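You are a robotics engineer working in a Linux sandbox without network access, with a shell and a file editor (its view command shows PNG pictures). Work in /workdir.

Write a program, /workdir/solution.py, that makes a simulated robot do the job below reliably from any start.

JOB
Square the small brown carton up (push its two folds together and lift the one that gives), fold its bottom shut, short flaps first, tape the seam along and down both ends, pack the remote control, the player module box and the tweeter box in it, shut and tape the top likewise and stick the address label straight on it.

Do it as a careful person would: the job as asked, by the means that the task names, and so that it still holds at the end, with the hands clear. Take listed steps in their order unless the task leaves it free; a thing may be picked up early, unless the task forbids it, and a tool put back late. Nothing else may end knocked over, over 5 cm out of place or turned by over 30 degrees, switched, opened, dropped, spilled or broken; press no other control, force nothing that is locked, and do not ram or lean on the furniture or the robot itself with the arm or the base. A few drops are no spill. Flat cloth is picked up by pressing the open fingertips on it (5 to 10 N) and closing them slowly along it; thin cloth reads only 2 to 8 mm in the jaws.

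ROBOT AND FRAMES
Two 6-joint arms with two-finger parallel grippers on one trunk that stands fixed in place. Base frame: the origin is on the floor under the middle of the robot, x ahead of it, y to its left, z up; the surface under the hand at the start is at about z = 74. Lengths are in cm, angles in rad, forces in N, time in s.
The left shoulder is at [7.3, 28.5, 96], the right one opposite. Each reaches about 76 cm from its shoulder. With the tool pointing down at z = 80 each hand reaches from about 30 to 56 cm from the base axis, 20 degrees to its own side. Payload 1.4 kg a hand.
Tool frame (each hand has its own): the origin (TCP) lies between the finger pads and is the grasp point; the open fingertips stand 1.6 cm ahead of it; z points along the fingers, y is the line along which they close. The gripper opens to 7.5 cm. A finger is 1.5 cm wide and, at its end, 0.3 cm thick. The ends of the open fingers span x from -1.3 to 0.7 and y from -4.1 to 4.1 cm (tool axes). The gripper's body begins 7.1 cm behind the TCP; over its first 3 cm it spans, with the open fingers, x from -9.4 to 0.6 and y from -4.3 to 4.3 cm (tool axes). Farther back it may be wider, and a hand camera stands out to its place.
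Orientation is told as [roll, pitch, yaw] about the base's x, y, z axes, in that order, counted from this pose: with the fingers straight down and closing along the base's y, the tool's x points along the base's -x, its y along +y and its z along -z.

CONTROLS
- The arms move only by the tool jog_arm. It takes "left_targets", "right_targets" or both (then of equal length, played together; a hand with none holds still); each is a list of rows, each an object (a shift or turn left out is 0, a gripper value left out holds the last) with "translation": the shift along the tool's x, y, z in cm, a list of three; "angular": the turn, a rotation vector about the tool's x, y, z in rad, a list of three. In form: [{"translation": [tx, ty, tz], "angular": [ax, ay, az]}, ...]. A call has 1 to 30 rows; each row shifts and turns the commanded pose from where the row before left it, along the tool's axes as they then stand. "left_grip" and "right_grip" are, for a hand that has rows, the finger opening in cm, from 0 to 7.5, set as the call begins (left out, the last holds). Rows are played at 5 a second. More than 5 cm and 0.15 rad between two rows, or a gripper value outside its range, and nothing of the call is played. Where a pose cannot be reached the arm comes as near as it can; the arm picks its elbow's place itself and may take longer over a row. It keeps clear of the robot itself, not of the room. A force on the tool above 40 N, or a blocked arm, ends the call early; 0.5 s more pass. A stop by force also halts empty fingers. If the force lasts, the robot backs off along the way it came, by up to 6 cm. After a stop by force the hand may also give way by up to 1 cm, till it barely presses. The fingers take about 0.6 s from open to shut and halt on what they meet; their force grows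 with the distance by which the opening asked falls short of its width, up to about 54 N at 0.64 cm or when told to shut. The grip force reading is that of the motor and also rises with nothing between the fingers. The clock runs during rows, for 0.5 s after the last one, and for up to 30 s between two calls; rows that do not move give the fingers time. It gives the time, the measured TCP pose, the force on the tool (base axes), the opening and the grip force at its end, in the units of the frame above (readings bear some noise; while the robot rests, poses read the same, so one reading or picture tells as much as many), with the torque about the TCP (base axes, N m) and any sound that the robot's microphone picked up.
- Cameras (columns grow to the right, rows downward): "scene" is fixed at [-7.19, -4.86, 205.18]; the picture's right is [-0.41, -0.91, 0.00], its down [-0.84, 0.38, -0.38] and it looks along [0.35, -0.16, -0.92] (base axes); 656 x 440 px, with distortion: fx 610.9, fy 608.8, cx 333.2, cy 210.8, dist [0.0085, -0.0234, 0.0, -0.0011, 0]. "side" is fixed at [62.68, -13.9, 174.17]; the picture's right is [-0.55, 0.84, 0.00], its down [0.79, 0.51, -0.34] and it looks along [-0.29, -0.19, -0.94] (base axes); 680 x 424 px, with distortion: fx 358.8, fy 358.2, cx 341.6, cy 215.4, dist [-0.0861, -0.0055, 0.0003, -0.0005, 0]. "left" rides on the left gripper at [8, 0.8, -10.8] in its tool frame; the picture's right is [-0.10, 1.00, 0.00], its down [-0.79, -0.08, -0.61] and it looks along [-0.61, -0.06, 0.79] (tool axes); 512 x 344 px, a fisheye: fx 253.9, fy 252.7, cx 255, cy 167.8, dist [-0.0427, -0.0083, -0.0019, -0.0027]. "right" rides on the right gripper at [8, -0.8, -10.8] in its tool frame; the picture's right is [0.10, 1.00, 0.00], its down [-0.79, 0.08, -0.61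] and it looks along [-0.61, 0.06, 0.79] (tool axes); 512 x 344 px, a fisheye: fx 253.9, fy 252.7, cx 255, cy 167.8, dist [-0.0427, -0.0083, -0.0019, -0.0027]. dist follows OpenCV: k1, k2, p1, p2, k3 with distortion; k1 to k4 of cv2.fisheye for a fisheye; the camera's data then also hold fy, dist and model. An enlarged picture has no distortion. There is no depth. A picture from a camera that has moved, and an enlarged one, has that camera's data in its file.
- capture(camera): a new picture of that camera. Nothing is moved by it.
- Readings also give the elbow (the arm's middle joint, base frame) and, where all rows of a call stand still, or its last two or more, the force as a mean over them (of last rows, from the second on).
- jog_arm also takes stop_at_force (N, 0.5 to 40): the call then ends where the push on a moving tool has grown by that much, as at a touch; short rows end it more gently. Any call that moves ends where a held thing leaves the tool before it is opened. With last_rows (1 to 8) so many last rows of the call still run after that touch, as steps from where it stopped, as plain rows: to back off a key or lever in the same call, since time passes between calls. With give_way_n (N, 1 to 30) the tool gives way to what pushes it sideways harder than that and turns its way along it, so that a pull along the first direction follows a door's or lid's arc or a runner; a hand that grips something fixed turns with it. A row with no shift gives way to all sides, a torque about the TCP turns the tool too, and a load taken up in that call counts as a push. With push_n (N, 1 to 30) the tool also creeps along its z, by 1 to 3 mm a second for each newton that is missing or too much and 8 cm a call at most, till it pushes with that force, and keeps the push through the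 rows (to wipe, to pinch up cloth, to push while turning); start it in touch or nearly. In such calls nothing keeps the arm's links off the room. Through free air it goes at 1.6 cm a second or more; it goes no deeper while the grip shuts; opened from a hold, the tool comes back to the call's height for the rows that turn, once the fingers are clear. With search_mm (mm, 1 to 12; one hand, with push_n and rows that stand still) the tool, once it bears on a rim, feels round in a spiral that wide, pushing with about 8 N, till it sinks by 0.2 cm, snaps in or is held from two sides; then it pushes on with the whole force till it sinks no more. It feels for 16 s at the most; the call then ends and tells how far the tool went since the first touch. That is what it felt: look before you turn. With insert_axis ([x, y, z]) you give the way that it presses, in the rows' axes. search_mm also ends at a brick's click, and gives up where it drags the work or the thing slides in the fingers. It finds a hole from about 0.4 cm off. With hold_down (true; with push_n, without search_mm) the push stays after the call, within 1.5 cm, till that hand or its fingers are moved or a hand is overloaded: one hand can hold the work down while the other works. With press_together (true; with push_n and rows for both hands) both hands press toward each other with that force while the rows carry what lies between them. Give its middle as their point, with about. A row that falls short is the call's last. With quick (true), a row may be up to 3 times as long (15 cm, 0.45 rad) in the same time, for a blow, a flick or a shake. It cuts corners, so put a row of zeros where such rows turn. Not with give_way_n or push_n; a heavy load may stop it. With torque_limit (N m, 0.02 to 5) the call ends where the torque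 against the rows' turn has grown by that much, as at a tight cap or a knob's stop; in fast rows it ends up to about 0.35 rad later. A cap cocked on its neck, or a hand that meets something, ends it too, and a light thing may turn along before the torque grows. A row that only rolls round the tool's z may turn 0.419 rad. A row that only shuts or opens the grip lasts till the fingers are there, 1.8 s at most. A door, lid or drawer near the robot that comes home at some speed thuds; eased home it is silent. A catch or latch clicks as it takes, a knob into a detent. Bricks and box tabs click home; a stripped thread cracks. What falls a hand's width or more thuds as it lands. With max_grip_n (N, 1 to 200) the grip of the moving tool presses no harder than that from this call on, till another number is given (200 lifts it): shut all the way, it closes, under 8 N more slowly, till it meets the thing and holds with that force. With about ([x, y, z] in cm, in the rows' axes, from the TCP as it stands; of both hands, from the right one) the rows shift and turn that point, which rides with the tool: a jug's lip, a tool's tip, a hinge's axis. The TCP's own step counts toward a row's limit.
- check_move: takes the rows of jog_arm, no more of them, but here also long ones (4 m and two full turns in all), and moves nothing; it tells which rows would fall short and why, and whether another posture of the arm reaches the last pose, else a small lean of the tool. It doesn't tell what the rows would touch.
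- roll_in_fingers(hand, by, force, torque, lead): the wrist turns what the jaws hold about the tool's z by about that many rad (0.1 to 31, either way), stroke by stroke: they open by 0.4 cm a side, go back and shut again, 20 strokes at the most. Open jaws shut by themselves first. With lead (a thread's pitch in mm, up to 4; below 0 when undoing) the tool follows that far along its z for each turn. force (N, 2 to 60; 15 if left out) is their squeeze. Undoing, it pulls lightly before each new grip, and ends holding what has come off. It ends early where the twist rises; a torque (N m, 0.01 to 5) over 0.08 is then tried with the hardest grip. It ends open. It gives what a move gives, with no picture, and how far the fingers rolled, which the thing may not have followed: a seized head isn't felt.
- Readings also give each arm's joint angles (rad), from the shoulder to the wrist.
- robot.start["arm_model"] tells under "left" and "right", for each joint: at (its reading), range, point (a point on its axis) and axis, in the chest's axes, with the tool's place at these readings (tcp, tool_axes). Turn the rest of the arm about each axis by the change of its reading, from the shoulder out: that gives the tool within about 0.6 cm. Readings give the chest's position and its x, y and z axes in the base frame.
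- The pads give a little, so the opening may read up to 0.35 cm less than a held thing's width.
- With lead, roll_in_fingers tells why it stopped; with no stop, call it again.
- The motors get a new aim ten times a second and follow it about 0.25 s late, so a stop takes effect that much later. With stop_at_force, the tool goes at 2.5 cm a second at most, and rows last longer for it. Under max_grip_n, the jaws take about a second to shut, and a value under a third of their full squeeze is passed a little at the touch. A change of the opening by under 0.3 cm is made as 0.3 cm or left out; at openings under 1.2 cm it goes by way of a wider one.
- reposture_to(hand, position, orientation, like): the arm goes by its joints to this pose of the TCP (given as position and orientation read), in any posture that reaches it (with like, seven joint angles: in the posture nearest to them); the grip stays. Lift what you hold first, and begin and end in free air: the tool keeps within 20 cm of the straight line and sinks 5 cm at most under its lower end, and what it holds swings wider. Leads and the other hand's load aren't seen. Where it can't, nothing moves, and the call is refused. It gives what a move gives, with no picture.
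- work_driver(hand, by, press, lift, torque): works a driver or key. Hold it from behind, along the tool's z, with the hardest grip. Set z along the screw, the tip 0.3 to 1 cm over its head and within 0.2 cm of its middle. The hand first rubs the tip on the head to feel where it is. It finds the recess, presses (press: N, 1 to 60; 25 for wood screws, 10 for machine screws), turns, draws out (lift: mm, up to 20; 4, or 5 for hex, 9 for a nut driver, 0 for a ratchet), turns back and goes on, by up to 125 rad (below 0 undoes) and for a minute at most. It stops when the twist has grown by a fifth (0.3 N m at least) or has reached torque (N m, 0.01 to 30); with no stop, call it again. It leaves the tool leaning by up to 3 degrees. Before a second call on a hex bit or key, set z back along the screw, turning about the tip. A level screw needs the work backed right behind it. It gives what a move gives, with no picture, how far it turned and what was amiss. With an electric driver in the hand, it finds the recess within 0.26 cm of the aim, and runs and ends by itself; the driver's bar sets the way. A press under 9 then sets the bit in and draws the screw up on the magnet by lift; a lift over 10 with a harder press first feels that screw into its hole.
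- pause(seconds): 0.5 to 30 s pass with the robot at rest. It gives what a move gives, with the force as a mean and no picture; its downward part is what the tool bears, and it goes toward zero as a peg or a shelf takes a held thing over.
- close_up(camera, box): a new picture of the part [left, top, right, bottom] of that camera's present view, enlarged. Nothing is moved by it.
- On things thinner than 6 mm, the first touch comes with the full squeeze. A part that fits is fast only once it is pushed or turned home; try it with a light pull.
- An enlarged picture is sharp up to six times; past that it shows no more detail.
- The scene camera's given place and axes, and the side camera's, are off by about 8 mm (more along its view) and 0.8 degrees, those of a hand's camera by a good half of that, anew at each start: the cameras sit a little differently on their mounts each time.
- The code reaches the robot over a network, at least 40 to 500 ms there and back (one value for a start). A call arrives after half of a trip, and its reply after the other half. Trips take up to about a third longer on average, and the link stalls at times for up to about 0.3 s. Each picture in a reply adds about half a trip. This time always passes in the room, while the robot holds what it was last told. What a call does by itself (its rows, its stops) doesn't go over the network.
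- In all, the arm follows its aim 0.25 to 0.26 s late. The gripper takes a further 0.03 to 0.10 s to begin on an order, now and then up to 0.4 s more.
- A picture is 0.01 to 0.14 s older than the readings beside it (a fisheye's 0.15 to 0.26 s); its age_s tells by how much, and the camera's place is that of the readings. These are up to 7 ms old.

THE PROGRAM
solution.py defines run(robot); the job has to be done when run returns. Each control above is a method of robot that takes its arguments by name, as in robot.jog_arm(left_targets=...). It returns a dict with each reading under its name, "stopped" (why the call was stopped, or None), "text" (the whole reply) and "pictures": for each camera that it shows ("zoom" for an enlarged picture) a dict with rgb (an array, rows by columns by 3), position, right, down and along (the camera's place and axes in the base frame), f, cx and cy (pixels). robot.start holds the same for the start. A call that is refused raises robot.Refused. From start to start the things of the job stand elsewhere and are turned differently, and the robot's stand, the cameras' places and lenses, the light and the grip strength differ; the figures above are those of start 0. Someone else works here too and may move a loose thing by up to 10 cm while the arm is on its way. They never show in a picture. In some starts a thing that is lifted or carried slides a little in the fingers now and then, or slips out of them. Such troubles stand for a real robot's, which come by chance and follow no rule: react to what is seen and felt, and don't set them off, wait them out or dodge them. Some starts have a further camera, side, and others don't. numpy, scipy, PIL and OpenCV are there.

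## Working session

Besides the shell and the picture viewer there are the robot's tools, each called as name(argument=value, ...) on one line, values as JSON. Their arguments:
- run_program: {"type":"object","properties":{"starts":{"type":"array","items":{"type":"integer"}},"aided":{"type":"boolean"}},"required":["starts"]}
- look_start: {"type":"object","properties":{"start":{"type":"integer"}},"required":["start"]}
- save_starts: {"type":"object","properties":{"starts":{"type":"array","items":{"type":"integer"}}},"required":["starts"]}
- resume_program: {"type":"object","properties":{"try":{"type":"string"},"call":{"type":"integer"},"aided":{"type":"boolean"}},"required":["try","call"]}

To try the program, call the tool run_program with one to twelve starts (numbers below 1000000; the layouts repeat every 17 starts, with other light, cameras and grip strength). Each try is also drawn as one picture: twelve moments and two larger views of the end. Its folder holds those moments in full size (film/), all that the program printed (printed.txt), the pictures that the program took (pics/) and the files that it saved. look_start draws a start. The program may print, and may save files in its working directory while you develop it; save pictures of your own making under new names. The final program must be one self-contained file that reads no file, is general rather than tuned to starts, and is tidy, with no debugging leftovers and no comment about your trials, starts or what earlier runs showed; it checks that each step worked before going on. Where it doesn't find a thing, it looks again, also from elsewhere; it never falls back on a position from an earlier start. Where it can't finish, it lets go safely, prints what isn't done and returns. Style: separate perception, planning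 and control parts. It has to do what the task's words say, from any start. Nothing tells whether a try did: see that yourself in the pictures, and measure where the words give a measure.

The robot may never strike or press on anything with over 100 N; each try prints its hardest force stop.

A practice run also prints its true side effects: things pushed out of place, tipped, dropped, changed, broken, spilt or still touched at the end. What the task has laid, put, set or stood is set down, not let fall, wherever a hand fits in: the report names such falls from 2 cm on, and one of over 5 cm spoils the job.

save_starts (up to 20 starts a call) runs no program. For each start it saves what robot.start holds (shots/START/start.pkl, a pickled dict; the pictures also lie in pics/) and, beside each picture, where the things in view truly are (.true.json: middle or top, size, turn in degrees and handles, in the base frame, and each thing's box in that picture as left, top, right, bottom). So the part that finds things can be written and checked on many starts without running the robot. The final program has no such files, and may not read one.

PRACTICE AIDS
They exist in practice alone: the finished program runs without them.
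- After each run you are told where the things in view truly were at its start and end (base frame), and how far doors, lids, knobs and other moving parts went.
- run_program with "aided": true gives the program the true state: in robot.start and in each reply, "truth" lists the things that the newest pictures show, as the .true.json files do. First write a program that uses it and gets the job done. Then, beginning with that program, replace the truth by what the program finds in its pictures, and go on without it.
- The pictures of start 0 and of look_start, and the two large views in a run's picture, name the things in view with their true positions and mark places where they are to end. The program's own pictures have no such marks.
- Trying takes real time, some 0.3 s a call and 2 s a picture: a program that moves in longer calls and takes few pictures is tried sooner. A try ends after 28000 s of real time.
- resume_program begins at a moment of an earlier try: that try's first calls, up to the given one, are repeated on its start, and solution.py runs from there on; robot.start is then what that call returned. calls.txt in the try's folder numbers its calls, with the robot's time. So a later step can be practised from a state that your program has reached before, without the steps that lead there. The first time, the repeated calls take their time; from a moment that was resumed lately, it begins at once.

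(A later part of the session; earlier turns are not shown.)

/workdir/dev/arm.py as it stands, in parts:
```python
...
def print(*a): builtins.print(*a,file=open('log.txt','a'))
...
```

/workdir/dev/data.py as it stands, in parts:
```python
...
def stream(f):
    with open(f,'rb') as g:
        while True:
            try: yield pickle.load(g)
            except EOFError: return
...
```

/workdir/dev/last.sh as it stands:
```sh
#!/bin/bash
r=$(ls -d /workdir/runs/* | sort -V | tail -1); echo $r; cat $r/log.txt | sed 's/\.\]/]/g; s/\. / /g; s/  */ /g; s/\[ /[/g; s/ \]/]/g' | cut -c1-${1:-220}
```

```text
truly, parts that move: small brown carton left wall turns from 90 (shut) to 0 (open) degrees: 2 at the start, 2 to 135 on the way, 87.6 at the end; small brown carton left top flap turns from 90 (shut) to 0 (open) degrees: 0 at the start, 0 to 0 on the way, -0 at the end; small brown carton front top flap turns from 90 (shut) to 0 (open) degrees: 0 at the start, -3.5 to 7.8 on the way, 0.1 at the end; small brown carton back wall turns from 90 (shut) to 0 (open) degrees: 178 at the start, 45 to 178 on the way, 92.4 at the end; small brown carton left bottom flap turns from 90 (shut) to 0 (open) degrees: 0 at the start, 0 to 130.3 on the way, 88.6 at the end; small brown carton front bottom flap turns from 90 (shut) to 0 (open) degrees: 0 at the start, -1.3 to 90.3 on the way, 52.9 at the end; small brown carton back top flap turns from 90 (shut) to 0 (open) degrees: 0 at the start, -1.7 to 18.8 on the way, 8.2 at the end; small brown carton back bottom flap turns from 90 (shut) to 0 (open) degrees: 0 at the start, -9.8 to 90.3 on the way, 52.9 at the end

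start 5: the program ran to its end; ended at 1871 s after 1367 calls; force stops 0; side effects: pk carton back bottom is still touched; pk carton front bottom is still touched; picture: runs/069_start5/film.png
truly, at the start (base frame, cm): remote control middle [47.7, -1.6, 74.9], turned 30.0 degrees; small brown carton inside top [29.1, -7.1, 81.3], turned -149.0 degrees; player module box middle [47.4, 18.5, 75.4], turned -122.0 degrees; tweeter box middle [51.8, 6.7, 75.8], turned -21.0 degrees; address label middle [66.7, 1.8, 81.5], turned -153.0 degrees; small brown carton left top flap middle [38.0, -16.0, 74.8], turned to 0.0 degrees (shut 90.0, open 0.0); small brown carton front top flap middle [35.6, -17.8, 74.2], turned to 0.0 degrees (shut 90.0, open 0.0); small brown carton left wall middle [33.9, -9.1, 74.8], turned to 2.0 degrees (shut 90.0, open 0.0); small brown carton back top flap middle [23.7, -25.1, 75.1], turned to 0.0 degrees (shut 90.0, open 0.0); small brown carton left bottom flap middle [29.7, -2.3, 74.8], turned to 0.0 degrees (shut 90.0, open 0.0); small brown carton back wall middle [19.3, -17.9, 75.1], turned to 178.0 degrees (shut 90.0, open 0.0); carton leaflet middle [50.0, -35.8, 87.3], turned -128.0 degrees; small brown carton front bottom flap middle [27.0, -3.5, 74.2], turned to 0.0 degrees (shut 90.0, open 0.0); small brown carton back bottom flap middle [15.0, -10.7, 75.1], turned to 0.0 degrees (shut 90.0, open 0.0); label feeder middle [68.2, -1.1, 77.7], turned -153.0 degrees; red tape gun middle [17.7, -56.2, 76.9], turned -21.0 degrees
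truly, at the end (base frame, cm): small brown carton middle [32.4, -6.2, 85.9], turned -84.0 degrees; remote control middle [29.2, -34.6, 74.9], turned 146.0 degrees; small brown carton inside top [39.6, -5.4, 90.1], turned -84.0 degrees; player module box middle [53.7, 24.2, 75.4], turned -179.0 degrees; tweeter box middle [63.3, 15.1, 75.8], turned -61.0 degrees; address label middle [66.7, 1.8, 81.5], turned -153.0 degrees; small brown carton left bottom flap middle [38.9, 1.1, 90.3], turned to 90.0 degrees (shut 90.0, open 0.0); small brown carton front bottom flap middle [36.0, -5.8, 90.7], turned to 90.3 degrees (shut 90.0, open 0.0); small brown carton back bottom flap middle [43.2, -5.1, 90.7], turned to 90.3 degrees (shut 90.0, open 0.0); small brown carton left wall middle [38.5, 4.7, 85.9], turned to 89.7 degrees (shut 90.0, open 0.0); red tape gun middle [11.8, -53.1, 76.9], turned -13.0 degrees; small brown carton back wall middle [46.7, -4.7, 85.9], turned to 90.3 degrees (shut 90.0, open 0.0); small brown carton right bottom flap middle [40.3, -12.0, 90.3], turned to 90.0 degrees (shut 90.0, open 0.0); small brown carton left top flap middle [38.5, 4.7, 77.9], turned to 0.0 degrees (shut 90.0, open 0.0); small brown carton right wall middle [40.6, -15.6, 85.9], turned to 89.7 degrees (shut 90.0, open 0.0); small brown carton front top flap middle [32.4, -6.2, 77.5], turned to 0.0 degrees (shut 90.0, open 0.0)
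truly, parts that move: small brown carton left top flap turns from 90 (shut) to 0 (open) degrees: 0 at the start, 0 to 0 on the way, 0 at the end; small brown carton front top flap turns from 90 (shut) to 0 (open) degrees: 0 at the start, -2.1 to 3 on the way, 0 at the end; small brown carton left wall turns from 90 (shut) to 0 (open) degrees: 2 at the start, 2 to 135 on the way, 89.7 at the end; small brown carton back top flap turns from 90 (shut) to 0 (open) degrees: 0 at the start, -0.6 to 3.5 on the way, 1.6 at the end; small brown carton left bottom flap turns from 90 (shut) to 0 (open) degrees: 0 at the start, 0 to 131.4 on the way, 90 at the end; small brown carton back wall turns from 90 (shut) to 0 (open) degrees: 178 at the start, 45 to 178 on the way, 90.3 at the end; small brown carton front bottom flap turns from 90 (shut) to 0 (open) degrees: 0 at the start, -1.6 to 90.4 on the way, 90.3 at the end; small brown carton back bottom flap turns from 90 (shut) to 0 (open) degrees: 0 at the start, -12 to 90.4 on the way, 90.3 at the end

start 7: the program ran to its end; ended at 1512 s after 1189 calls; force stops 1, the hardest at 43 N; side effects: none; picture: runs/069_start7/film.png
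truly, at the start (base frame, cm): small brown carton middle [23.8, -21.7, 74.2], turned -123.0 degrees; remote control middle [48.5, -17.2, 74.9], turned -143.0 degrees; small brown carton inside top [20.3, -19.4, 81.3], turned -123.0 degrees; player module box middle [49.4, 7.7, 75.4], turned -43.0 degrees; tweeter box middle [33.3, -6.3, 75.8], turned 35.0 degrees; address label middle [52.7, -6.1, 81.5], turned -136.0 degrees; small brown carton left top flap middle [32.2, -23.6, 74.8], turned to 0.0 degrees (shut 90.0, open 0.0); small brown carton front top flap middle [30.9, -26.3, 74.2], turned to 0.0 degrees (shut 90.0, open 0.0); carton leaflet middle [50.6, -45.7, 87.3], turned -127.0 degrees; small brown carton left wall middle [25.5, -19.2, 74.8], turned to 2.0 degrees (shut 90.0, open 0.0); small brown carton back top flap middle [23.2, -38.0, 75.1], turned to 0.0 degrees (shut 90.0, open 0.0); small brown carton left bottom flap middle [18.8, -14.9, 74.8], turned to 0.0 degrees (shut 90.0, open 0.0); small brown carton front bottom flap middle [16.8, -17.2, 74.2], turned to 0.0 degrees (shut 90.0, open 0.0); small brown carton back wall middle [16.2, -33.5, 75.1], turned to 178.0 degrees (shut 90.0, open 0.0); label feeder middle [55.0, -8.5, 77.7], turned -136.0 degrees; small brown carton back bottom flap middle [9.2, -28.9, 75.1], turned to 0.0 degrees (shut 90.0, open 0.0)
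truly, at the end (base frame, cm): small brown carton middle [44.9, -20.2, 79.0], turned -91.0 degrees; address label middle [34.4, -20.1, 84.0], turned 179.0 degrees; small brown carton back top flap middle [34.1, -20.1, 83.8], turned to 90.3 degrees (shut 90.0, open 0.0); small brown carton right top flap middle [37.5, -26.7, 83.4], turned to 90.0 degrees (shut 90.0, open 0.0); small brown carton front top flap middle [41.3, -20.1, 83.8], turned to 90.3 degrees (shut 90.0, open 0.0); small brown carton back wall middle [30.5, -20.0, 79.0], turned to 91.0 degrees (shut 90.0, open 0.0); small brown carton left top flap middle [37.9, -13.5, 83.4], turned to 90.0 degrees (shut 90.0, open 0.0); small brown carton right wall middle [37.4, -30.3, 79.0], turned to 89.0 degrees (shut 90.0, open 0.0); small brown carton left wall middle [37.9, -9.9, 79.0], turned to 89.0 degrees (shut 90.0, open 0.0); carton leaflet middle [50.6, -45.7, 87.3], turned -127.0 degrees; label feeder middle [55.1, -8.4, 77.7], turned -137.0 degrees; red tape gun middle [-0.8, -47.0, 76.9], turned -30.0 degrees
truly, parts that move: small brown carton left top flap turns from 90 (shut) to 0 (open) degrees: 0 at the start, -0.1 to 112.6 on the way, 90 at the end; small brown carton front top flap turns from 90 (shut) to 0 (open) degrees: 0 at the start, -1.1 to 90.4 on the way, 90.3 at the end; small brown carton left wall turns from 90 (shut) to 0 (open) degrees: 2 at the start, 2 to 135 on the way, 89 at the end; small brown carton back top flap turns from 90 (shut) to 0 (open) degrees: 0 at the start, -12 to 90.4 on the way, 90.3 at the end; small brown carton left bottom flap turns from 90 (shut) to 0 (open) degrees: 0 at the start, 0 to 123.2 on the way, 89.7 at the end; small brown carton front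 bottom flap turns from 90 (shut) to 0 (open) degrees: 0 at the start, -0.7 to 90.4 on the way, 90 at the end; small brown carton back wall turns from 90 (shut) to 0 (open) degrees: 178 at the start, 45 to 178 on the way, 91 at the end; small brown carton back bottom flap turns from 90 (shut) to 0 (open) degrees: 0 at the start, -11.4 to 90 on the way, 90 at the end

start 8: the program ran to its end; ended at 173 s after 134 calls; force stops 1, the hardest at 49 N; side effects: none; picture: runs/069_start8/film.png
truly, at the start (base frame, cm): remote control middle [42.3, 6.7, 74.9], turned 12.0 degrees; small brown carton inside top [33.4, -24.7, 81.3], turned -150.0 degrees; player module box middle [31.7, -5.5, 75.4], turned -50.0 degrees; tweeter box middle [48.3, -6.5, 75.8], turned -124.0 degrees; address label middle [56.2, -11.2, 81.5], turned -117.0 degrees; small brown carton back bottom flap middle [19.2, -28.0, 75.1], turned to 0.0 degrees (shut 90.0, open 0.0); small brown carton back wall middle [23.3, -35.3, 75.1], turned to 178.0 degrees (shut 90.0, open 0.0); small brown carton front bottom flap middle [31.3, -21.1, 74.2], turned to 0.0 degrees (shut 90.0, open 0.0); small brown carton left bottom flap middle [34.1, -19.9, 74.8], turned to 0.0 degrees (shut 90.0, open 0.0); small brown carton left wall middle [38.1, -26.9, 74.8], turned to 2.0 degrees (shut 90.0, open 0.0); small brown carton right bottom flap middle [16.7, -29.9, 74.4], turned to -0.0 degrees (shut 90.0, open 0.0); small brown carton right wall middle [20.7, -36.8, 74.4], turned to 2.0 degrees (shut 90.0, open 0.0); small brown carton back top flap middle [27.5, -42.6, 75.1], turned to 0.0 degrees (shut 90.0, open 0.0); small brown carton front top flap middle [39.6, -35.7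, 74.2], turned to 0.0 degrees (shut 90.0, open 0.0); small brown carton left top flap middle [42.0, -33.8, 74.8], turned to 0.0 degrees (shut 90.0, open 0.0); small brown carton right top flap middle [24.7, -43.7, 74.4], turned to -0.0 degrees (shut 90.0, open 0.0)
truly, at the end (base frame, cm): remote control middle [42.3, 6.7, 74.9], turned 12.0 degrees; small brown carton inside top [32.1, -18.6, 81.3], turned -121.0 degrees; player module box middle [32.9, 3.2, 75.4], turned 0.0 degrees; tweeter box middle [53.6, 6.3, 75.8], turned -32.0 degrees; address label middle [56.2, -11.1, 81.5], turned -118.0 degrees; small brown carton left bottom flap middle [30.4, -14.0, 74.8], turned to 0.0 degrees (shut 90.0, open 0.0); small brown carton left wall middle [37.2, -18.2, 74.8], turned to 2.0 degrees (shut 90.0, open 0.0); small brown carton front bottom flap middle [28.5, -16.4, 74.2], turned to 0.0 degrees (shut 90.0, open 0.0); small brown carton left top flap middle [44.1, -22.3, 74.8], turned to 0.0 degrees (shut 90.0, open 0.0); red tape gun middle [5.7, -53.8, 76.9], turned -18.0 degrees; small brown carton front top flap middle [42.8, -25.1, 74.2], turned to 0.0 degrees (shut 90.0, open 0.0); small brown carton right wall middle [26.8, -35.3, 74.4], turned to 2.0 degrees (shut 90.0, open 0.0); carton leaflet middle [43.5, -59.0, 87.3], turned -128.0 degrees; small brown carton right top flap middle [33.6, -39.4, 74.4], turned to -0.1 degrees (shut 90.0, open 0.0); small brown carton back wall middle [28.4, -32.7, 75.1], turned to 178.0 degrees (shut 90.0, open 0.0); small brown carton back top flap middle [35.6, -37.1, 75.0], turned to 0.5 degrees (shut 90.0, open 0.0)
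truly, parts that move: small brown carton back bottom flap turns from 90 (shut) to 0 (open) degrees: 0 at the start, 0 to 0 on the way, 0 at the end; small brown carton back wall turns from 90 (shut) to 0 (open) degrees: 178 at the start, 178 to 178 on the way, 178 at the end; small brown carton front bottom flap turns from 90 (shut) to 0 (open) degrees: 0 at the start, 0 to 0 on the way, 0 at the end; small brown carton left bottom flap turns from 90 (shut) to 0 (open) degrees: 0 at the start, 0 to 0 on the way, 0 at the end; small brown carton left wall turns from 90 (shut) to 0 (open) degrees: 2 at the start, 2 to 2 on the way, 2 at the end; small brown carton right bottom flap turns from 90 (shut) to 0 (open) degrees: -0 at the start, -0 to -0 on the way, -0 at the end; small brown carton right wall turns from 90 (shut) to 0 (open) degrees: 2 at the start, 2 to 2 on the way, 2 at the end; small brown carton back top flap turns from 90 (shut) to 0 (open) degrees: 0 at the start, 0 to 0.6 on the way, 0.5 at the end

start 9: the program ran to its end; ended at 1314 s after 991 calls; force stops 0; side effects: none; picture: runs/069_start9/film.png
truly, at the start (base frame, cm): small brown carton middle [28.5, 2.3, 74.2], turned -72.0 degrees; remote control middle [39.7, 21.6, 74.9], turned -40.0 degrees; small brown carton inside top [24.5, 1.0, 81.3], turned -72.0 degrees; player module box middle [23.8, 25.6, 75.4], turned 112.0 degrees; tweeter box middle [32.1, 33.9, 75.8], turned -91.0 degrees; address label middle [44.6, 37.2, 81.5], turned -62.0 degrees; small brown carton left wall middle [27.6, 5.2, 74.8], turned to 2.0 degrees (shut 90.0, open 0.0); small brown carton left bottom flap middle [20.0, 2.7, 74.8], turned to 0.0 degrees (shut 90.0,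 open 0.0); small brown carton front bottom flap middle [20.5, -0.3, 74.2], turned to 0.0 degrees (shut 90.0, open 0.0); small brown carton left top flap middle [35.2, 7.7, 74.8], turned to 0.0 degrees (shut 90.0, open 0.0); small brown carton front top flap middle [36.5, 4.9, 74.2], turned to 0.0 degrees (shut 90.0, open 0.0); small brown carton back wall middle [32.9, -11.0, 75.1], turned to 178.0 degrees (shut 90.0, open 0.0); small brown carton back bottom flap middle [24.9, -13.6, 75.1], turned to 0.0 degrees (shut 90.0, open 0.0); small brown carton back top flap middle [40.9, -8.3, 75.1], turned to 0.0 degrees (shut 90.0, open 0.0); small brown carton right wall middle [33.8, -13.8, 74.4], turned to 2.0 degrees (shut 90.0, open 0.0); small brown carton right bottom flap middle [26.3, -16.3, 74.4], turned to -0.0 degrees (shut 90.0, open 0.0)
truly, at the end (base frame, cm): small brown carton middle [49.4, -15.8, 79.0], turned -88.0 degrees; address label middle [38.8, -15.8, 84.0], turned -176.0 degrees; small brown carton back top flap middle [38.6, -16.3, 83.8], turned to 90.3 degrees (shut 90.0, open 0.0); small brown carton right top flap middle [42.5, -22.7, 83.4], turned to 90.0 degrees (shut 90.0, open 0.0); small brown carton front top flap middle [45.8, -16.0, 83.8], turned to 90.3 degrees (shut 90.0, open 0.0); small brown carton back wall middle [35.0, -16.4, 79.0], turned to 90.2 degrees (shut 90.0, open 0.0); small brown carton left top flap middle [41.9, -9.5, 83.4], turned to 90.0 degrees (shut 90.0, open 0.0); small brown carton right wall middle [42.6, -26.3, 79.0], turned to 89.8 degrees (shut 90.0, open 0.0); small brown carton left wall middle [41.8, -6.0, 79.0], turned to 89.8 degrees (shut 90.0, open 0.0); red tape gun middle [38.9, -42.0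, 76.9], turned -9.0 degrees; carton leaflet middle [66.4, -3.6, 87.3], turned -80.0 degrees; label feeder middle [47.5, 38.8, 77.7], turned -62.0 degrees
truly, parts that move: small brown carton left wall turns from 90 (shut) to 0 (open) degrees: 2 at the start, 2 to 135 on the way, 89.8 at the end; small brown carton left bottom flap turns from 90 (shut) to 0 (open) degrees: 0 at the start, 0 to 125.3 on the way, 89.7 at the end; small brown carton front bottom flap turns from 90 (shut) to 0 (open) degrees: 0 at the start, -0.3 to 90.3 on the way, 90 at the end; small brown carton left top flap turns from 90 (shut) to 0 (open) degrees: 0 at the start, 0 to 112.4 on the way, 90 at the end; small brown carton front top flap turns from 90 (shut) to 0 (open) degrees: 0 at the start, -2.1 to 90.3 on the way, 90.3 at the end; small brown carton back wall turns from 90 (shut) to 0 (open) degrees: 178 at the start, 45 to 178 on the way, 90.2 at the end; small brown carton back bottom flap turns from 90 (shut) to 0 (open) degrees: 0 at the start, -10.6 to 90.4 on the way, 90 at the end; small brown carton back top flap turns from 90 (shut) to 0 (open) degrees: 0 at the start, -10.7 to 90.4 on the way, 90.3 at the end

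start 13: the program ran to its end; ended at 1010 s after 889 calls; force stops 0; side effects: none; picture: runs/069_start13/film.png
truly, at the start (base frame, cm): remote control middle [49.3, -3.3, 74.9], turned 35.0 degrees; small brown carton inside top [38.9, -20.3, 81.3], turned -116.0 degrees; player module box middle [54.9, 6.9, 75.4], turned 176.0 degrees; tweeter box middle [67.2, 10.1, 75.8], turned -76.0 degrees; address label middle [70.3, -0.8, 81.5], turned -118.0 degrees; small brown carton back bottom flap middle [29.1, -31.1, 75.1], turned to 0.0 degrees (shut 90.0, open 0.0); small brown carton back wall middle [36.6, -34.7, 75.1], turned to 178.0 degrees (shut 90.0, open 0.0); small brown carton front bottom flap middle [35.2, -18.5, 74.2], turned to 0.0 degrees (shut 90.0, open 0.0); small brown carton left bottom flap middle [36.8, -15.9, 74.8], turned to 0.0 degrees (shut 90.0, open 0.0); small brown carton left wall middle [44.0, -19.4, 74.8], turned to 2.0 degrees (shut 90.0, open 0.0); small brown carton back top flap middle [44.2, -38.4, 75.1], turned to 0.0 degrees (shut 90.0, open 0.0); small brown carton front top flap middle [50.3, -25.8, 74.2], turned to 0.0 degrees (shut 90.0, open 0.0); small brown carton left top flap middle [51.2, -22.9, 74.8], turned to 0.0 degrees (shut 90.0, open 0.0); red tape gun middle [17.7, -51.4, 76.9], turned -17.0 degrees; carton leaflet middle [52.1, -55.2, 87.3], turned -125.0 degrees
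truly, at the end (base frame, cm): small brown carton middle [34.4, -15.9, 79.0], turned 90.0 degrees; remote control middle [53.2, 15.4, 74.9], turned 88.0 degrees; small brown carton inside top [41.6, -15.9, 74.8], turned 90.0 degrees; player module box middle [56.2, 11.0, 75.4], turned 177.0 degrees; tweeter box middle [67.2, 10.1, 75.8], turned -76.0 degrees; address label middle [70.3, -0.8, 81.5], turned -118.0 degrees; small brown carton right wall middle [41.6, -5.7, 79.0], turned to 89.6 degrees (shut 90.0, open 0.0); small brown carton right top flap middle [41.6, -5.7, 87.0], turned to -0.0 degrees (shut 90.0, open 0.0); small brown carton right bottom flap middle [41.6, -9.3, 74.6], turned to 90.0 degrees (shut 90.0, open 0.0); label feeder middle [73.2, -2.3, 77.7], turned -118.0 degrees; small brown carton back wall middle [48.8, -15.8, 79.0], turned to 90.4 degrees (shut 90.0, open 0.0); small brown carton back top flap middle [48.8, -15.8, 87.4], turned to 0.6 degrees (shut 90.0, open 0.0); small brown carton back bottom flap middle [45.2, -15.8, 74.2], turned to 90.3 degrees (shut 90.0, open 0.0); small brown carton front bottom flap middle [38.0, -15.9, 74.2], turned to 90.3 degrees (shut 90.0, open 0.0); small brown carton front top flap middle [34.4, -15.9, 87.4], turned to -0.4 degrees (shut 90.0, open 0.0); small brown carton left bottom flap middle [41.6, -22.5, 74.6], turned to 90.0 degrees (shut 90.0, open 0.0)
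truly, parts that move: small brown carton back bottom flap turns from 90 (shut) to 0 (open) degrees: 0 at the start, -11.4 to 90.4 on the way, 90.3 at the end; small brown carton back wall turns from 90 (shut) to 0 (open) degrees: 178 at the start, 45 to 178 on the way, 90.4 at the end; small brown carton front bottom flap turns from 90 (shut) to 0 (open) degrees: 0 at the start, -0.2 to 90.3 on the way, 90.3 at the end; small brown carton left bottom flap turns from 90 (shut) to 0 (open) degrees: 0 at the start, 0 to 131.2 on the way, 90 at the end; small brown carton left wall turns from 90 (shut) to 0 (open) degrees: 2 at the start, 2 to 135 on the way, 89.6 at the end; small brown carton back top flap turns from 90 (shut) to 0 (open) degrees: 0 at the start, -12.8 to 11.5 on the way, 0.6 at the end; small brown carton front top flap turns from 90 (shut) to 0 (open) degrees: 0 at the start, -15.3 to 2.4 on the way, -0.4 at the end; small brown carton left top flap turns from 90 (shut) to 0 (open) degrees: 0 at the start, 0 to 0.6 on the way, 0.5 at the end

start 14: the program ran to its end; ended at 1310 s after 1311 calls; force stops 0; side effects: pk gun is still touched; picture: runs/069_start14/film.png
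truly, at the start (base frame, cm): small brown carton middle [35.1, -26.9, 74.2], turned -165.0 degrees; remote control middle [44.6, -6.1, 74.9], turned 78.0 degrees; small brown carton inside top [34.0, -22.9, 81.3], turned -165.0 degrees; player module box middle [53.2, 6.9, 75.4], turned 43.0 degrees; tweeter box middle [56.1, -20.3, 75.8], turned 43.0 degrees; address label middle [67.5, -22.5, 81.5], turned -108.0 degrees; small brown carton left wall middle [38.0, -26.1, 74.8], turned to 2.0 degrees (shut 90.0, open 0.0); small brown carton back wall middle [21.6, -30.6, 75.1], turned to 178.0 degrees (shut 90.0, open 0.0); small brown carton left bottom flap middle [35.9, -18.4, 74.8], turned to 0.0 degrees (shut 90.0, open 0.0); small brown carton front bottom flap middle [32.9, -18.9, 74.2], turned to 0.0 degrees (shut 90.0, open 0.0); small brown carton left top flap middle [40.1, -33.9, 74.8], turned to 0.0 degrees (shut 90.0, open 0.0); small brown carton front top flap middle [37.3, -35.0, 74.2], turned to 0.0 degrees (shut 90.0, open 0.0); small brown carton back bottom flap middle [19.4, -22.5, 75.1], turned to 0.0 degrees (shut 90.0, open 0.0); small brown carton back top flap middle [23.8, -38.7, 75.1], turned to 0.0 degrees (shut 90.0, open 0.0); small brown carton right bottom flap middle [16.6, -23.7, 74.4], turned to -0.0 degrees (shut 90.0, open 0.0); carton leaflet middle [52.1, -55.7, 87.3], turned -130.0 degrees
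truly, at the end (base frame, cm): small brown carton middle [52.2, -1.3, 85.9], turned -108.0 degrees; remote control middle [26.9, -51.3, 74.9], turned 122.0 degrees; small brown carton inside top [59.1, -3.5, 90.1], turned -108.0 degrees; player module box middle [56.9, 10.4, 75.4], turned -20.0 degrees; tweeter box middle [67.9, -9.4, 75.8], turned 80.0 degrees; address label middle [67.5, -22.5, 81.5], turned -108.0 degrees; red tape gun middle [52.4, -15.3, 98.3], turned -146.0 degrees; small brown carton right bottom flap middle [56.9, -10.2, 92.0], turned to 62.7 degrees (shut 90.0, open 0.0); small brown carton front top flap middle [52.2, -1.3, 77.5], turned to -0.2 degrees (shut 90.0, open 0.0); small brown carton front bottom flap middle [52.6, -1.4, 94.3], turned to 6.5 degrees (shut 90.0, open 0.0); small brown carton back bottom flap middle [65.9, -5.8, 94.3], turned to -1.0 degrees (shut 90.0, open 0.0); small brown carton right wall middle [55.9, -13.2, 85.9], turned to 89.5 degrees (shut 90.0, open 0.0); small brown carton right top flap middle [55.9, -13.2, 77.9], turned to -0.0 degrees (shut 90.0, open 0.0); small brown carton left bottom flap middle [61.2, 3.0, 91.7], turned to 67.9 degrees (shut 90.0, open 0.0); small brown carton back wall middle [65.9, -5.8, 85.9], turned to 90.5 degrees (shut 90.0, open 0.0); small brown carton left wall middle [62.2, 6.2, 85.9], turned to 89.5 degrees (shut 90.0, open 0.0)
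truly, parts that move: small brown carton left wall turns from 90 (shut) to 0 (open) degrees: 2 at the start, 2 to 135 on the way, 89.5 at the end; small brown carton back wall turns from 90 (shut) to 0 (open) degrees: 178 at the start, 45 to 178 on the way, 90.5 at the end; small brown carton left bottom flap turns from 90 (shut) to 0 (open) degrees: 0 at the start, 0 to 130.7 on the way, 67.9 at the end; small brown carton front bottom flap turns from 90 (shut) to 0 (open) degrees: 0 at the start, -1.4 to 18.4 on the way, 6.5 at the end; small brown carton left top flap turns from 90 (shut) to 0 (open) degrees: 0 at the start, 0 to 0 on the way, 0 at the end; small brown carton front top flap turns from 90 (shut) to 0 (open) degrees: 0 at the start, -1.1 to 2 on the way, -0.2 at the end; small brown carton back bottom flap turns from 90 (shut) to 0 (open) degrees: 0 at the start, -10.7 to 1.3 on the way, -1 at the end; small brown carton back top flap turns from 90 (shut) to 0 (open) degrees: 0 at the start, 0 to 12.3 on the way, 1.5 at the end

start 15: the program ran to its end; ended at 433 s after 229 calls; force stops 0; side effects: none; picture: runs/069_start15/film.png
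truly, at the start (base frame, cm): small brown carton middle [25.0, -25.4, 74.2], turned -127.0 degrees; remote control middle [37.1, -13.5, 74.9], turned -136.0 degrees; small brown carton inside top [21.7, -22.8, 81.3], turned -127.0 degrees; player module box middle [29.7, -3.7, 75.4], turned -137.0 degrees; tweeter box middle [42.3, -5.2, 75.8], turned -125.0 degrees; address label middle [49.8, -10.9, 81.5], turned -142.0 degrees; small brown carton left top flap middle [33.2, -27.8, 74.8], turned to 0.0 degrees (shut 90.0, open 0.0); small brown carton front top flap middle [31.7, -30.4, 74.2], turned to 0.0 degrees (shut 90.0, open 0.0); small brown carton left wall middle [26.8, -23.0, 74.8], turned to 2.0 degrees (shut 90.0, open 0.0); small brown carton back top flap middle [23.3, -41.6, 75.1], turned to 0.0 degrees (shut 90.0, open 0.0); small brown carton back wall middle [16.6, -36.6, 75.1], turned to 178.0 degrees (shut 90.0, open 0.0); small brown carton left bottom flap middle [20.5, -18.2, 74.8], turned to 0.0 degrees (shut 90.0, open 0.0); small brown carton front bottom flap middle [18.3, -20.3, 74.2], turned to 0.0 degrees (shut 90.0, open 0.0); small brown carton back bottom flap middle [9.9, -31.5, 75.1], turned to 0.0 degrees (shut 90.0, open 0.0); carton leaflet middle [31.6, -58.6, 87.3], turned -139.0 degrees; label feeder middle [51.8, -13.5, 77.7], turned -142.0 degrees
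truly, at the end (base frame, cm): small brown carton middle [31.4, -14.6, 74.2], turned -101.0 degrees; remote control middle [56.5, -41.3, 74.9], turned -150.0 degrees; small brown carton inside top [27.3, -13.8, 81.3], turned -101.0 degrees; player module box middle [41.9, 9.9, 75.4], turned -4.0 degrees; tweeter box middle [57.0, -27.3, 75.8], turned -61.0 degrees; address label middle [49.8, -10.9, 81.5], turned -142.0 degrees; small brown carton back wall middle [30.6, -19.1, 87.8], turned to 109.2 degrees (shut 90.0, open 0.0); small brown carton back bottom flap middle [22.3, -17.5, 87.8], turned to 0.0 degrees (shut 90.0, open 0.0); small brown carton right wall middle [29.1, -26.8, 80.9], turned to 70.8 degrees (shut 90.0, open 0.0); small brown carton back top flap middle [38.8, -20.6, 87.7], turned to 0.4 degrees (shut 90.0, open 0.0); small brown carton right bottom flap middle [21.3, -25.3, 80.9], turned to -0.0 degrees (shut 90.0, open 0.0); small brown carton right top flap middle [37.0, -28.3, 80.9], turned to -0.0 degrees (shut 90.0, open 0.0); small brown carton left wall middle [32.9, -6.8, 81.0], turned to 70.8 degrees (shut 90.0, open 0.0); small brown carton left top flap middle [40.8, -8.3, 81.1], turned to -0.9 degrees (shut 90.0, open 0.0); small brown carton left bottom flap middle [25.0, -5.3, 81.0], turned to 0.0 degrees (shut 90.0, open 0.0); carton leaflet middle [31.6, -58.6, 87.3], turned -139.0 degrees
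truly, parts that move: small brown carton left top flap turns from 90 (shut) to 0 (open) degrees: 0 at the start, -4.9 to 3.2 on the way, -0.9 at the end; small brown carton front top flap turns from 90 (shut) to 0 (open) degrees: 0 at the start, 0 to 0.4 on the way, 0.4 at the end; small brown carton left wall turns from 90 (shut) to 0 (open) degrees: 2 at the start, 2 to 135 on the way, 70.8 at the end; small brown carton back top flap turns from 90 (shut) to 0 (open) degrees: 0 at the start, 0 to 0.6 on the way, 0.4 at the end; small brown carton back wall turns from 90 (shut) to 0 (open) degrees: 178 at the start, 45 to 178 on the way, 109.2 at the end; small brown carton left bottom flap turns from 90 (shut) to 0 (open) degrees: 0 at the start, 0 to 0 on the way, 0 at the end; small brown carton front bottom flap turns from 90 (shut) to 0 (open) degrees: 0 at the start, 0 to 0 on the way, 0 at the end; small brown carton back bottom flap turns from 90 (shut) to 0 (open) degrees: 0 at the start, 0 to 0 on the way, 0 at the end
```

```bash
cd /workdir; for s in 0 2 3; do echo "--$s"; cut -c1-135 runs/069_start$s/log.txt | sed 's/ cpu=.*//' | tail -32; done
```

```text
--0
315 == about1 t=408
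352 == seal2 t=462
400 displace [0.9 2.8 0] 2.68
421 done r.rr.r.s [42.1 -13 11.9] y91 r90
421 == up2 t=562
451 == pack1 t=610
461 siding remo r [62 3] [43 -38] 0s
492 see remot * [25.9 1.5 82.3]
497 see remot [26 0.8 82.5]
497 TROUBLE the hands have no room at the remote control pack:2849 pick_up:2468 approach:2245
509 see remot [26.3 0.5 82.5]
513 see remot [26.6 0.3 82.5]
513 siding remo r [69 -38] [43 -38] 0s
513 tight pack1 remot lift -1.44
513 TROUBLE there is no clear way for the hands pack:2848 set_aside:2503 pick_up:2468 approach:2247 go_to:2271 travel:2326
525 see remot [26.8 0.2 82.5]
529 see remot [27.1 -0.1 82.4]
529 TROUBLE there is no place with enough room pack:2848 set_aside:2502 siding:1948 best_place:1842
541 see remot [27.2 -0.1 82.4]
545 see remot [27.2 -0.2 82.4]
545 TROUBLE there is no place with enough room pack:2848 set_aside:2502 siding:1948 best_place:1842
557 see remot [27.1 -0.2 82.3]
561 see remot [27.1 -0.2 82.2]
561 TROUBLE there is no place with enough room pack:2848 set_aside:2502 siding:1948 best_place:1842
573 see remot [26.9 -0 82.3]
577 see remot [27 -0 82.3]
577 TROUBLE there is no place with enough room pack:2848 set_aside:2502 siding:1948 best_place:1842
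589 see remot [27 -0.1 82.3]
593 see remot [26.9 -0 82.3]
593 TROUBLE there is no place with enough room pack:2848 set_aside:2502 siding:1948 best_place:1842
593 FAIL RuntimeError dev patience persist:2955
593 == fail t=718
--2
347 see tape * None
352 see tape * None
357 see tape * None
362 see tape * None
367 see tape * None
367 TROUBLE the tape gun is nowhere to be seen seal:2816 ready_gun:2770 look:2373 seek:2383
377 see tape * None
379 see tape * None
384 see tape * None
389 see tape * None
394 see tape * None
399 see tape * None
399 TROUBLE the tape gun is nowhere to be seen seal:2816 ready_gun:2770 look:2373 seek:2383
409 see tape * None
411 see tape * None
416 see tape * None
421 see tape * None
426 see tape * None
431 see tape * None
431 TROUBLE the tape gun is nowhere to be seen seal:2816 ready_gun:2770 look:2373 seek:2383
437 flaps [54 88 53 73] true [53 89 53 89]
440 see tape * None
442 see tape * None
447 see tape * None
452 see tape * None
457 see tape * None
462 see tape * None
462 TROUBLE the tape gun is nowhere to be seen seal:2816 ready_gun:2770 look:2373 seek:2383
471 see tape * [10.9 -15.5 -166.8]
471 TROUBLE there is no place with enough room seal:2816 ready_gun:2772 gun_stand:1964 best_place:1842
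471 FAIL RuntimeError dev patience persist:2955
471 == fail t=482
--3
0 == survey t=0
27 == room t=46
27 siding twee l [38 -11] [42 3] 0s
44 siding play r [51 -24] [57 -3] 0s
57 TEXT stop 5 (right hand): the held thing left the tool
57 TROUBLE a move was stopped pick_up:2477
62 siding play r [51 -24] [57 -3] 0s
67 see playe * [-0.3 0.1 -0.5]
106 == square t=179
134 == up1 t=227
151 == seal1 t=266
228 flaps [10 67 -0 84] true [10 67 -0 84]
228 TROUBLE a flap does not fold seal:2819 tuck:2727 check_flaps:2411
319 TROUBLE the hands have no room at the carton seal:2820 shut:2739 approach:2245
384 TEXT heard: thud / stop 10 (right hand): the held thing left the tool
384 TROUBLE a move was stopped go_to:2271 travel:2328 follow:2110 _play:2170 _jog:2184 _give_up:2200
395 see tape * None
397 see tape * None
402 see tape * None
407 see tape * None
412 see tape * [-47.2 -38 -128.1]
412 TROUBLE there is no place with enough room seal:2816 ready_gun:2772 gun_stand:1964 best_place:1842
422 see tape [-47.1 -38.3 -123]
422 TROUBLE there is no place with enough room seal:2816 ready_gun:2772 gun_stand:1964 best_place:1842
432 see tape [-46.8 -39.1 -115.4]
432 TROUBLE there is no place with enough room seal:2816 ready_gun:2772 gun_stand:1964 best_place:1842
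432 FAIL RuntimeError dev patience persist:2955
432 == fail t=690
```

```bash
cd /workdir && show(){ echo "--$1"; cut -c1-125 runs/069_start$1/log.txt | sed 's/ cpu=.*//' | awk -v a=$2 -v b=$3 '$1>=a && $1<=b' | uniq -f1 | head -${4:-22}; }; show 2 0 346; show 5 0 2000 36; show 8 0 200 14; show 13 0 2000 30
```

```text
--2
0 == survey t=0
27 == room t=35
27 siding remo l [48 15] [45 27] 0s
41 held remo [-0.6 1.2] 4.00 [0.5 -0.2 -0.8]
42 held remo [-0 0] 0.00 [0.6 -0.2 -0.8]
92 == square t=92
120 == up1 t=128
136 == seal1 t=156
262 flaps [90 90 4 90] true [90 90 3 90]
262 TROUBLE a flap does not fold seal:2820 shut:2746 check_flaps:2411
334 TEXT stop 17 (right hand): the held thing left the tool
334 TROUBLE a move was stopped go_to:2271 travel:2328 follow:2110 _play:2170 _jog:2184 _give_up:2200
345 see tape * None
--5
0 == survey t=0
27 see tape * [-1 0.5 0.3]
27 see label * [-1 -0.1 -0.6]
27 == room t=41
27 siding play l [47 19] [54 24] 0s
47 siding twee l [51 7] [63 15] 1s
63 TEXT the left forearm leant on something, up to 9 N
65 TEXT the left forearm leant on something, up to 7 N
67 TEXT the left forearm leant on something, up to 28 N / stop 3 (left hand): the arm was blocked
67 TROUBLE a move was stopped put_down:2498
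70 TEXT the left forearm leant on something, up to 10 N / stop 4 (left hand): the arm was blocked
73 TEXT the left forearm leant on something, up to 11 N / stop 4 (left hand): the arm was blocked
76 TEXT the left forearm leant on something, up to 12 N / stop 5 (left hand): the arm was blocked
76 siding remo r [47 -2] [30 -33] 0s
90 held remo [-1.3 2.1] 1.00 [0.5 -1 -2.2]
91 held remo [-0 0] 0.00 [0.5 -1 -2.2]
93 held remo [0 -0.1] -0.00 [0.3 -0.9 -2.2]
111 held remo [-1.2 1.9] -0.00 [0.5 -0.8 -2.2]
112 held remo [-0 0] 0.00 [0.5 -0.8 -2.2]
114 held remo [0.1 0] 0.00 [1.1 1.3 -2.3]
126 see remot * [-0.1 0.1 0.6]
132 see tweet [-0.8 -0.5 0.1]
139 == square t=205
144 fit leriscsi 0.70 [-0.7 0 -0.5] sh2
181 == up1 t=264
197 == seal1 t=294
220 judge 0.39 0.40 0.53 [-0.2 -0.2 -0.3]
223 see tape [-1.2 0.6 -0.3]
252 fit leriscsi 0.50 [-0.5 -0.5 -1.2] sh87 [-2 92 0 92]
284 fit leriscsi 0.61 [-0.7 -0.4 -0.7] sh89 [29 88 90 83]
304 see tape [-0.8 0.7 0.5]
309 see tape [-0.8 0.7 0.2]
312 held tape [-0.1 0.5] -5.00 [-1 0.4 -0.9]
318 held tape [-0.1 0.2] -1.00 [1.2 0 0.3]
330 held tape [-0 0] -0.00 [1.3 -0.4 0.3]
334 held tape [-0 0.1] 0.00 [-0.6 0.3 -1.4]
--8
0 == survey t=0
27 == room t=39
27 siding play l [32 -5] [33 3] 0s
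45 siding twee l [48 -6] [54 6] 0s
99 == square t=137
99 tight square carto lift -1.46
105 TEXT the left forearm leant on something, up to 11 N / stop 4 (left hand): the force on the tool passed its limit at 49 N
105 TROUBLE a move was stopped square_up:2571
114 TROUBLE the hands have no room at the carton square_up:2569 approach:2245
134 FAIL RuntimeError dev patience persist:2955
134 == fail t=173
--13
0 == survey t=0
27 == room t=35
27 siding remo l [49 -3] [54 15] 0s
87 == square t=98
115 == up1 t=137
131 == seal1 t=167
191 flaps [0 92 -0 92] true [0 88 -1 68]
208 flaps [4 84 -0 67] true [5 65 -1 68]
208 TROUBLE a flap does not fold seal:2819 tuck:2727 check_flaps:2411
216 flaps [5 84 -0 67] true [5 65 -1 68]
317 flaps [90 90 90 90] true [37 88 41 127]
329 TEXT stop 6 (right hand): the held thing left the tool
329 TROUBLE a move was stopped pick_up:2477
337 flaps [27 87 41 84] true [25 87 40 85]
338 TEXT stop 20 (left hand): the held thing left the tool
338 TROUBLE a move was stopped go_to:2271 travel:2328 follow:2110 _play:2170 _jog:2184 _give_up:2200
346 judge 0.17 0.67 [0.2 0.1 -0.4]
452 done r.rrr.r.rs [42 -16 11.9] y-92 r90
452 == about1 t=600
489 == seal2 t=657
558 done r.rr.rr.s [41.8 -16 11.9] y89 r90
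558 == up2 t=764
589 == pack1 t=819
599 siding remo r [53 15] [39 -34] 0s
604 see remot [0.6 0.6 -0.3]
615 see remot [0.6 0.7 -0.2]
620 see remot [0.7 0.6 0.1]
645 see remot [0.7 0.7 -0.2]
660 see remot [0.7 0.7 -0.3]
660 TROUBLE the remote control cannot be picked up pack:2848 set_aside:2503 pick_up:2485
```

```bash
cd /workdir && show(){ echo "--$1"; cut -c1-125 runs/069_start$1/log.txt | sed 's/ cpu=.*//' | awk -v a=$2 -v b=$3 '$1>=a && $1<=b' | grep -v "==" | uniq -f1 | head -${4:-22}; }; show 14 0 2000 30; show 15 0 300 8;  show 7 0 2000 20; show 9 0 2000 10
```

```text
--14
27 siding remo r [44 -6] [27 -51] 0s
47 siding twee r [56 -20] [63 -9] 0s
60 held twee [0.3 0.2] 5.00 [-0.2 0.3 0.1]
81 siding play l [53 7] [57 9] 0s
198 fit leriscsi 0.40 [-0.2 -0 0.2] sh83
207 judge 0.45 0.45 [-0.2 0.1 0]
249 flaps [0 91 2 92] true [-0 88 -1 68]
266 fit leriscsi 0.36 [-0.1 -0 0.5] sh89 [38 84 0 84]
266 flaps [30 84 2 67] true [6 63 -1 68]
271 fit leriscsi 0.38 [-0 0 0.7] sh89 [23 84 0 84]
271 fit * leriscsi 0.38 [-0 0 0.6] sh89 [24 84 0 84]
273 fit scsi 0.34 [-2.7 0.4 0.2] sh87 [35 84 2 84]
273 fit * scsi 0.34 [-2.7 0.4 0.2] sh87 [35 84 2 84]
278 fit leriscsi 0.42 [-0.3 -0.2 0.1] sh89 [20 84 1 84]
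295 fit leriscsi 0.21 [-0.3 0.1 -0.3] sh89 [16 84 90 83]
295 fit * leriscsi 0.21 [-0.3 0.1 -0.3] sh89 [16 84 90 83]
301 TEXT the left forearm leant on something, up to 4 N
305 fit leriscsi 0.11 [-10.1 4.5 19.3] sh89 [90 90 90 90]
305 flaps [90 90 90 90] true [7 70 -1 68]
306 TEXT the left forearm leant on something, up to 4 N
311 TEXT the left forearm leant on something, up to 5 N
316 TEXT the left forearm leant on something, up to 4 N
317 TEXT the left forearm leant on something, up to 5 N
323 fit lescsi 0.11 [-8.4 2.9 29.5] sh89 [90 90 90 90]
323 fit * lescsi 0.42 [-0.4 -0 1] sh88 [90 90 90 90]
324 TEXT the left forearm leant on something, up to 5 N
329 TEXT the left forearm leant on something, up to 4 N
330 TEXT the left forearm leant on something, up to 5 N
334 fit lescsi 0.09 [-5.1 -13.4 -1.4] sh88 [90 90 90 90]
334 fit * lescsi 0.42 [-0.1 -0.3 0.8] sh89 [90 90 90 90]
--15
27 siding play l [30 -4] [42 9] 0s
46 siding twee r [42 -5] [57 -27] 0s
61 TEXT stop 5 (right hand): the held thing left the tool
61 TROUBLE a move was stopped pick_up:2477
66 siding twee r [41 -4] [57 -27] 0s
90 siding remo r [37 -14] [57 -42] 0s
119 see remot [0.2 -0.8 1]
157 tight square carto lift -0.15
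--7
27 siding twee l [33 -6] [42 15] 0s
31 see tweet [-3.1 3 -0.8]
36 see tweet * [-0 -0.1 0.8]
60 siding remo r [49 -17] [24 -54] 0s
70 see remot [1.1 0 4.5]
74 held remo [-0.7 0.8] -1.00 [1.6 0 -1]
75 held remo [-0 0] -0.00 [1.6 0 -1]
77 held remo [-0 0.1] -1.00 [0 -0.7 -0.8]
148 TEXT right: row 3 (row 3: meets the other arm; short by 0.7 cm and 0.07 rad)
164 TEXT right: row 2 (row 2: meets the other arm; short by 0.9 cm and 0.017 rad)
165 TEXT right: row 1 (row 1: meets the other arm; short by 0.6 cm and 0.0 rad)
166 TEXT right: row 1 (row 1: meets the other arm; short by 0.5 cm and 0.0 rad)
167 TEXT right: row 1 (row 1: meets the other arm; short by 0.6 cm and 0.0 rad)
183 TEXT stop 6 (left hand): the force on the tool passed its limit at 43 N
183 TROUBLE a move was stopped square_up:2571
245 tight up1 carto slide 0.23
273 judge 0.55 [0.6 -0.4 -0.6]
332 flaps [-1 92 0 92] true [-0 92 -1 66]
349 flaps [5 61 -1 67] true [4 61 -1 66]
349 TROUBLE a flap does not fold seal:2819 tuck:2727 check_flaps:2411
--9
0 fit * scrilesi 0.74 [-0.8 -0.1 0.3] sh2
219 fit leriscsi 0.06 [12.9 6 23.4] sh87 [22 86 90 87]
233 flaps [21 90 44 90] true [21 88 47 109]
233 TROUBLE a flap does not fold seal:2820 shut:2746 check_flaps:2411
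234 TEXT stop 8 (left hand): the held thing left the tool
311 held tape [0.1 -0.1] 0.00 [-0.6 -0.1 -0.9]
323 held tape [0.1 0] 0.00 [-0.4 -0.3 -0.9]
338 done rr.r.r.s [43.1 -15.9 11.9] y-92 r90
419 held tape [0.1 -0.1] 0.00 [-0.6 -0 -0.8]
431 held tape [0.1 0.1] 1.00 [-0.4 -0.3 -0.9]
```

```bash
cd /workdir
show(){ echo "--$1"; cut -c1-115 runs/069_start$1/log.txt | sed 's/ cpu=.*//' | awk -v a=$2 -v b=$3 '$1>=a && $1<=b' | egrep "TROUB|done|TEXT|FAIL" | uniq -f1 | head -${4:-22}; }; show 5 330 2000 12; show 15 157 300 5; show 7 350 2000 12; show 9 340 2000 8
```

```text
--5
566 TROUBLE the tape does not stick all along seal:2821
1046 TROUBLE the tape gun cannot be picked up seal:2820 lay_strip:2778 pick_up:2485
1367 FAIL RuntimeError dev patience persist:2955
--15
209 TROUBLE the hands have no room at the carton stand_up:2619 raise_up:2592 bring:2673 slide:2660 approach:2245
213 TROUBLE there is no place with enough room stand_up:2619 raise_up:2592 raising_spot:1925 best_place:1842
229 FAIL RuntimeError dev patience persist:2955
--7
484 done r.r.rr.r.rs [38.9 -19 11.9] y-89 r90 Rw87
591 done r.rr.rr.s [37.5 -19.8 11.9] y89 r90 Rw87
678 TEXT the right forearm leant on something, up to 8 N
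680 TEXT the right forearm leant on something, up to 7 N
921 TROUBLE a flap does not fold seal:2820 shut:2746 check_flaps:2411
1022 done r.srr.r.rr.s [38.8 -19.9 5] y84 r-90
1128 done r.srr.r.rr.rs [37.7 -20.1 5] y-92 r-90
--9
446 done rr.r.r.s [42.3 -15.8 11.9] y88 r90
537 TEXT the right forearm leant on something, up to 5 N
538 TEXT the right forearm leant on something, up to 7 N
540 TEXT the right forearm leant on something, up to 6 N
824 done r.srr.r.r.s [42 -18.5 5] y86 r-90
929 done r.srr.r.r.s [42.2 -16.1 5] y-87 r-90
```

```bash
cd /workdir && python3 - <<'EOF'
import sys; sys.path.insert(0,'/workdir/dev')
from data import *
ims=[]
for run,ns in (('069_start2',(340,356)),('069_start3',(390,412))):
    O=[o for o in stream(run,'obs') if ns[0]<=o['n']<=ns[1]] if 0 else None
import inspect; print(inspect.getsource(stream)); print(inspect.getsource(load_obs)); print(inspect.getsource(montage))
EOF
cat dev/obs.py; ls runs/069_start2/film | tail -4
```

```text
def stream(f):
    with open(f,'rb') as g:
        while True:
            try: yield pickle.load(g)
            except EOFError: return

def load_obs(run,cal=None,keep=lambda o:True):
    cal=cal or Calibration(); out=[]
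    for o in stream(f'/workdir/runs/{run}/obs.pkl'):
        if not keep(o): continue
        o['data']['rgb']=cv2.imdecode(o['data']['rgb'],1); p=Picture(o['camera'],o['data'],FA(o['readings'],o['loads'],o.get('bent')),cal); p.n=o['n']; p.truth=o['truth']; p.fresh=o['fresh']; p.step=o['step']; p.zoomed='dist' not in o['data'] and o['data']['f']>700; out.append(p)
    return out,cal

def montage(ims,cols,w,out='/workdir/tmp/a.png'):
    h=int(w*ims[0].shape[0]/ims[0].shape[1]); ims=[cv2.resize(i if i.ndim==3 else cv2.merge([i]*3),(w,h),interpolation=cv2.INTER_AREA) for i in ims]; ims+=[ims[0]*0]*(-len(ims)%cols)
    cv2.imwrite(out,np.vstack([np.hstack(ims[i:i+cols]) for i in range(0,len(ims),cols)])[...,::-1])

"""obs.py run cols width calls... : montage of recorded pictures by call number"""
import sys; sys.path.insert(0,'/workdir/dev')
from data import *
run,cols,w=sys.argv[1],int(sys.argv[2]),int(sys.argv[3]); ns=[]
for a in sys.argv[4:]:
    ns+=list(range(int(a.split('-')[0]),int(a.split('-')[-1])+1))
ims=[]
for o in stream(f'/workdir/runs/{run}/obs.pkl'):
    if o['n'] in ns:
        im=cv2.imdecode(o['data']['rgb'],1); h=int(w*.75); s=min(w/im.shape[1],h/im.shape[0]); im=cv2.resize(im,None,fx=s,fy=s,interpolation=cv2.INTER_AREA)[:h,:w]
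        c=np.zeros((h,w,3),np.uint8); c[:im.shape[0],:im.shape[1]]=im; cv2.putText(c,str(o['n']),(3,14),0,.5,(255,255,0),1); ims.append(c)
montage(ims,cols,w)
08_437s.png
09_453s.png
10_471s.png
11_485s.png
```

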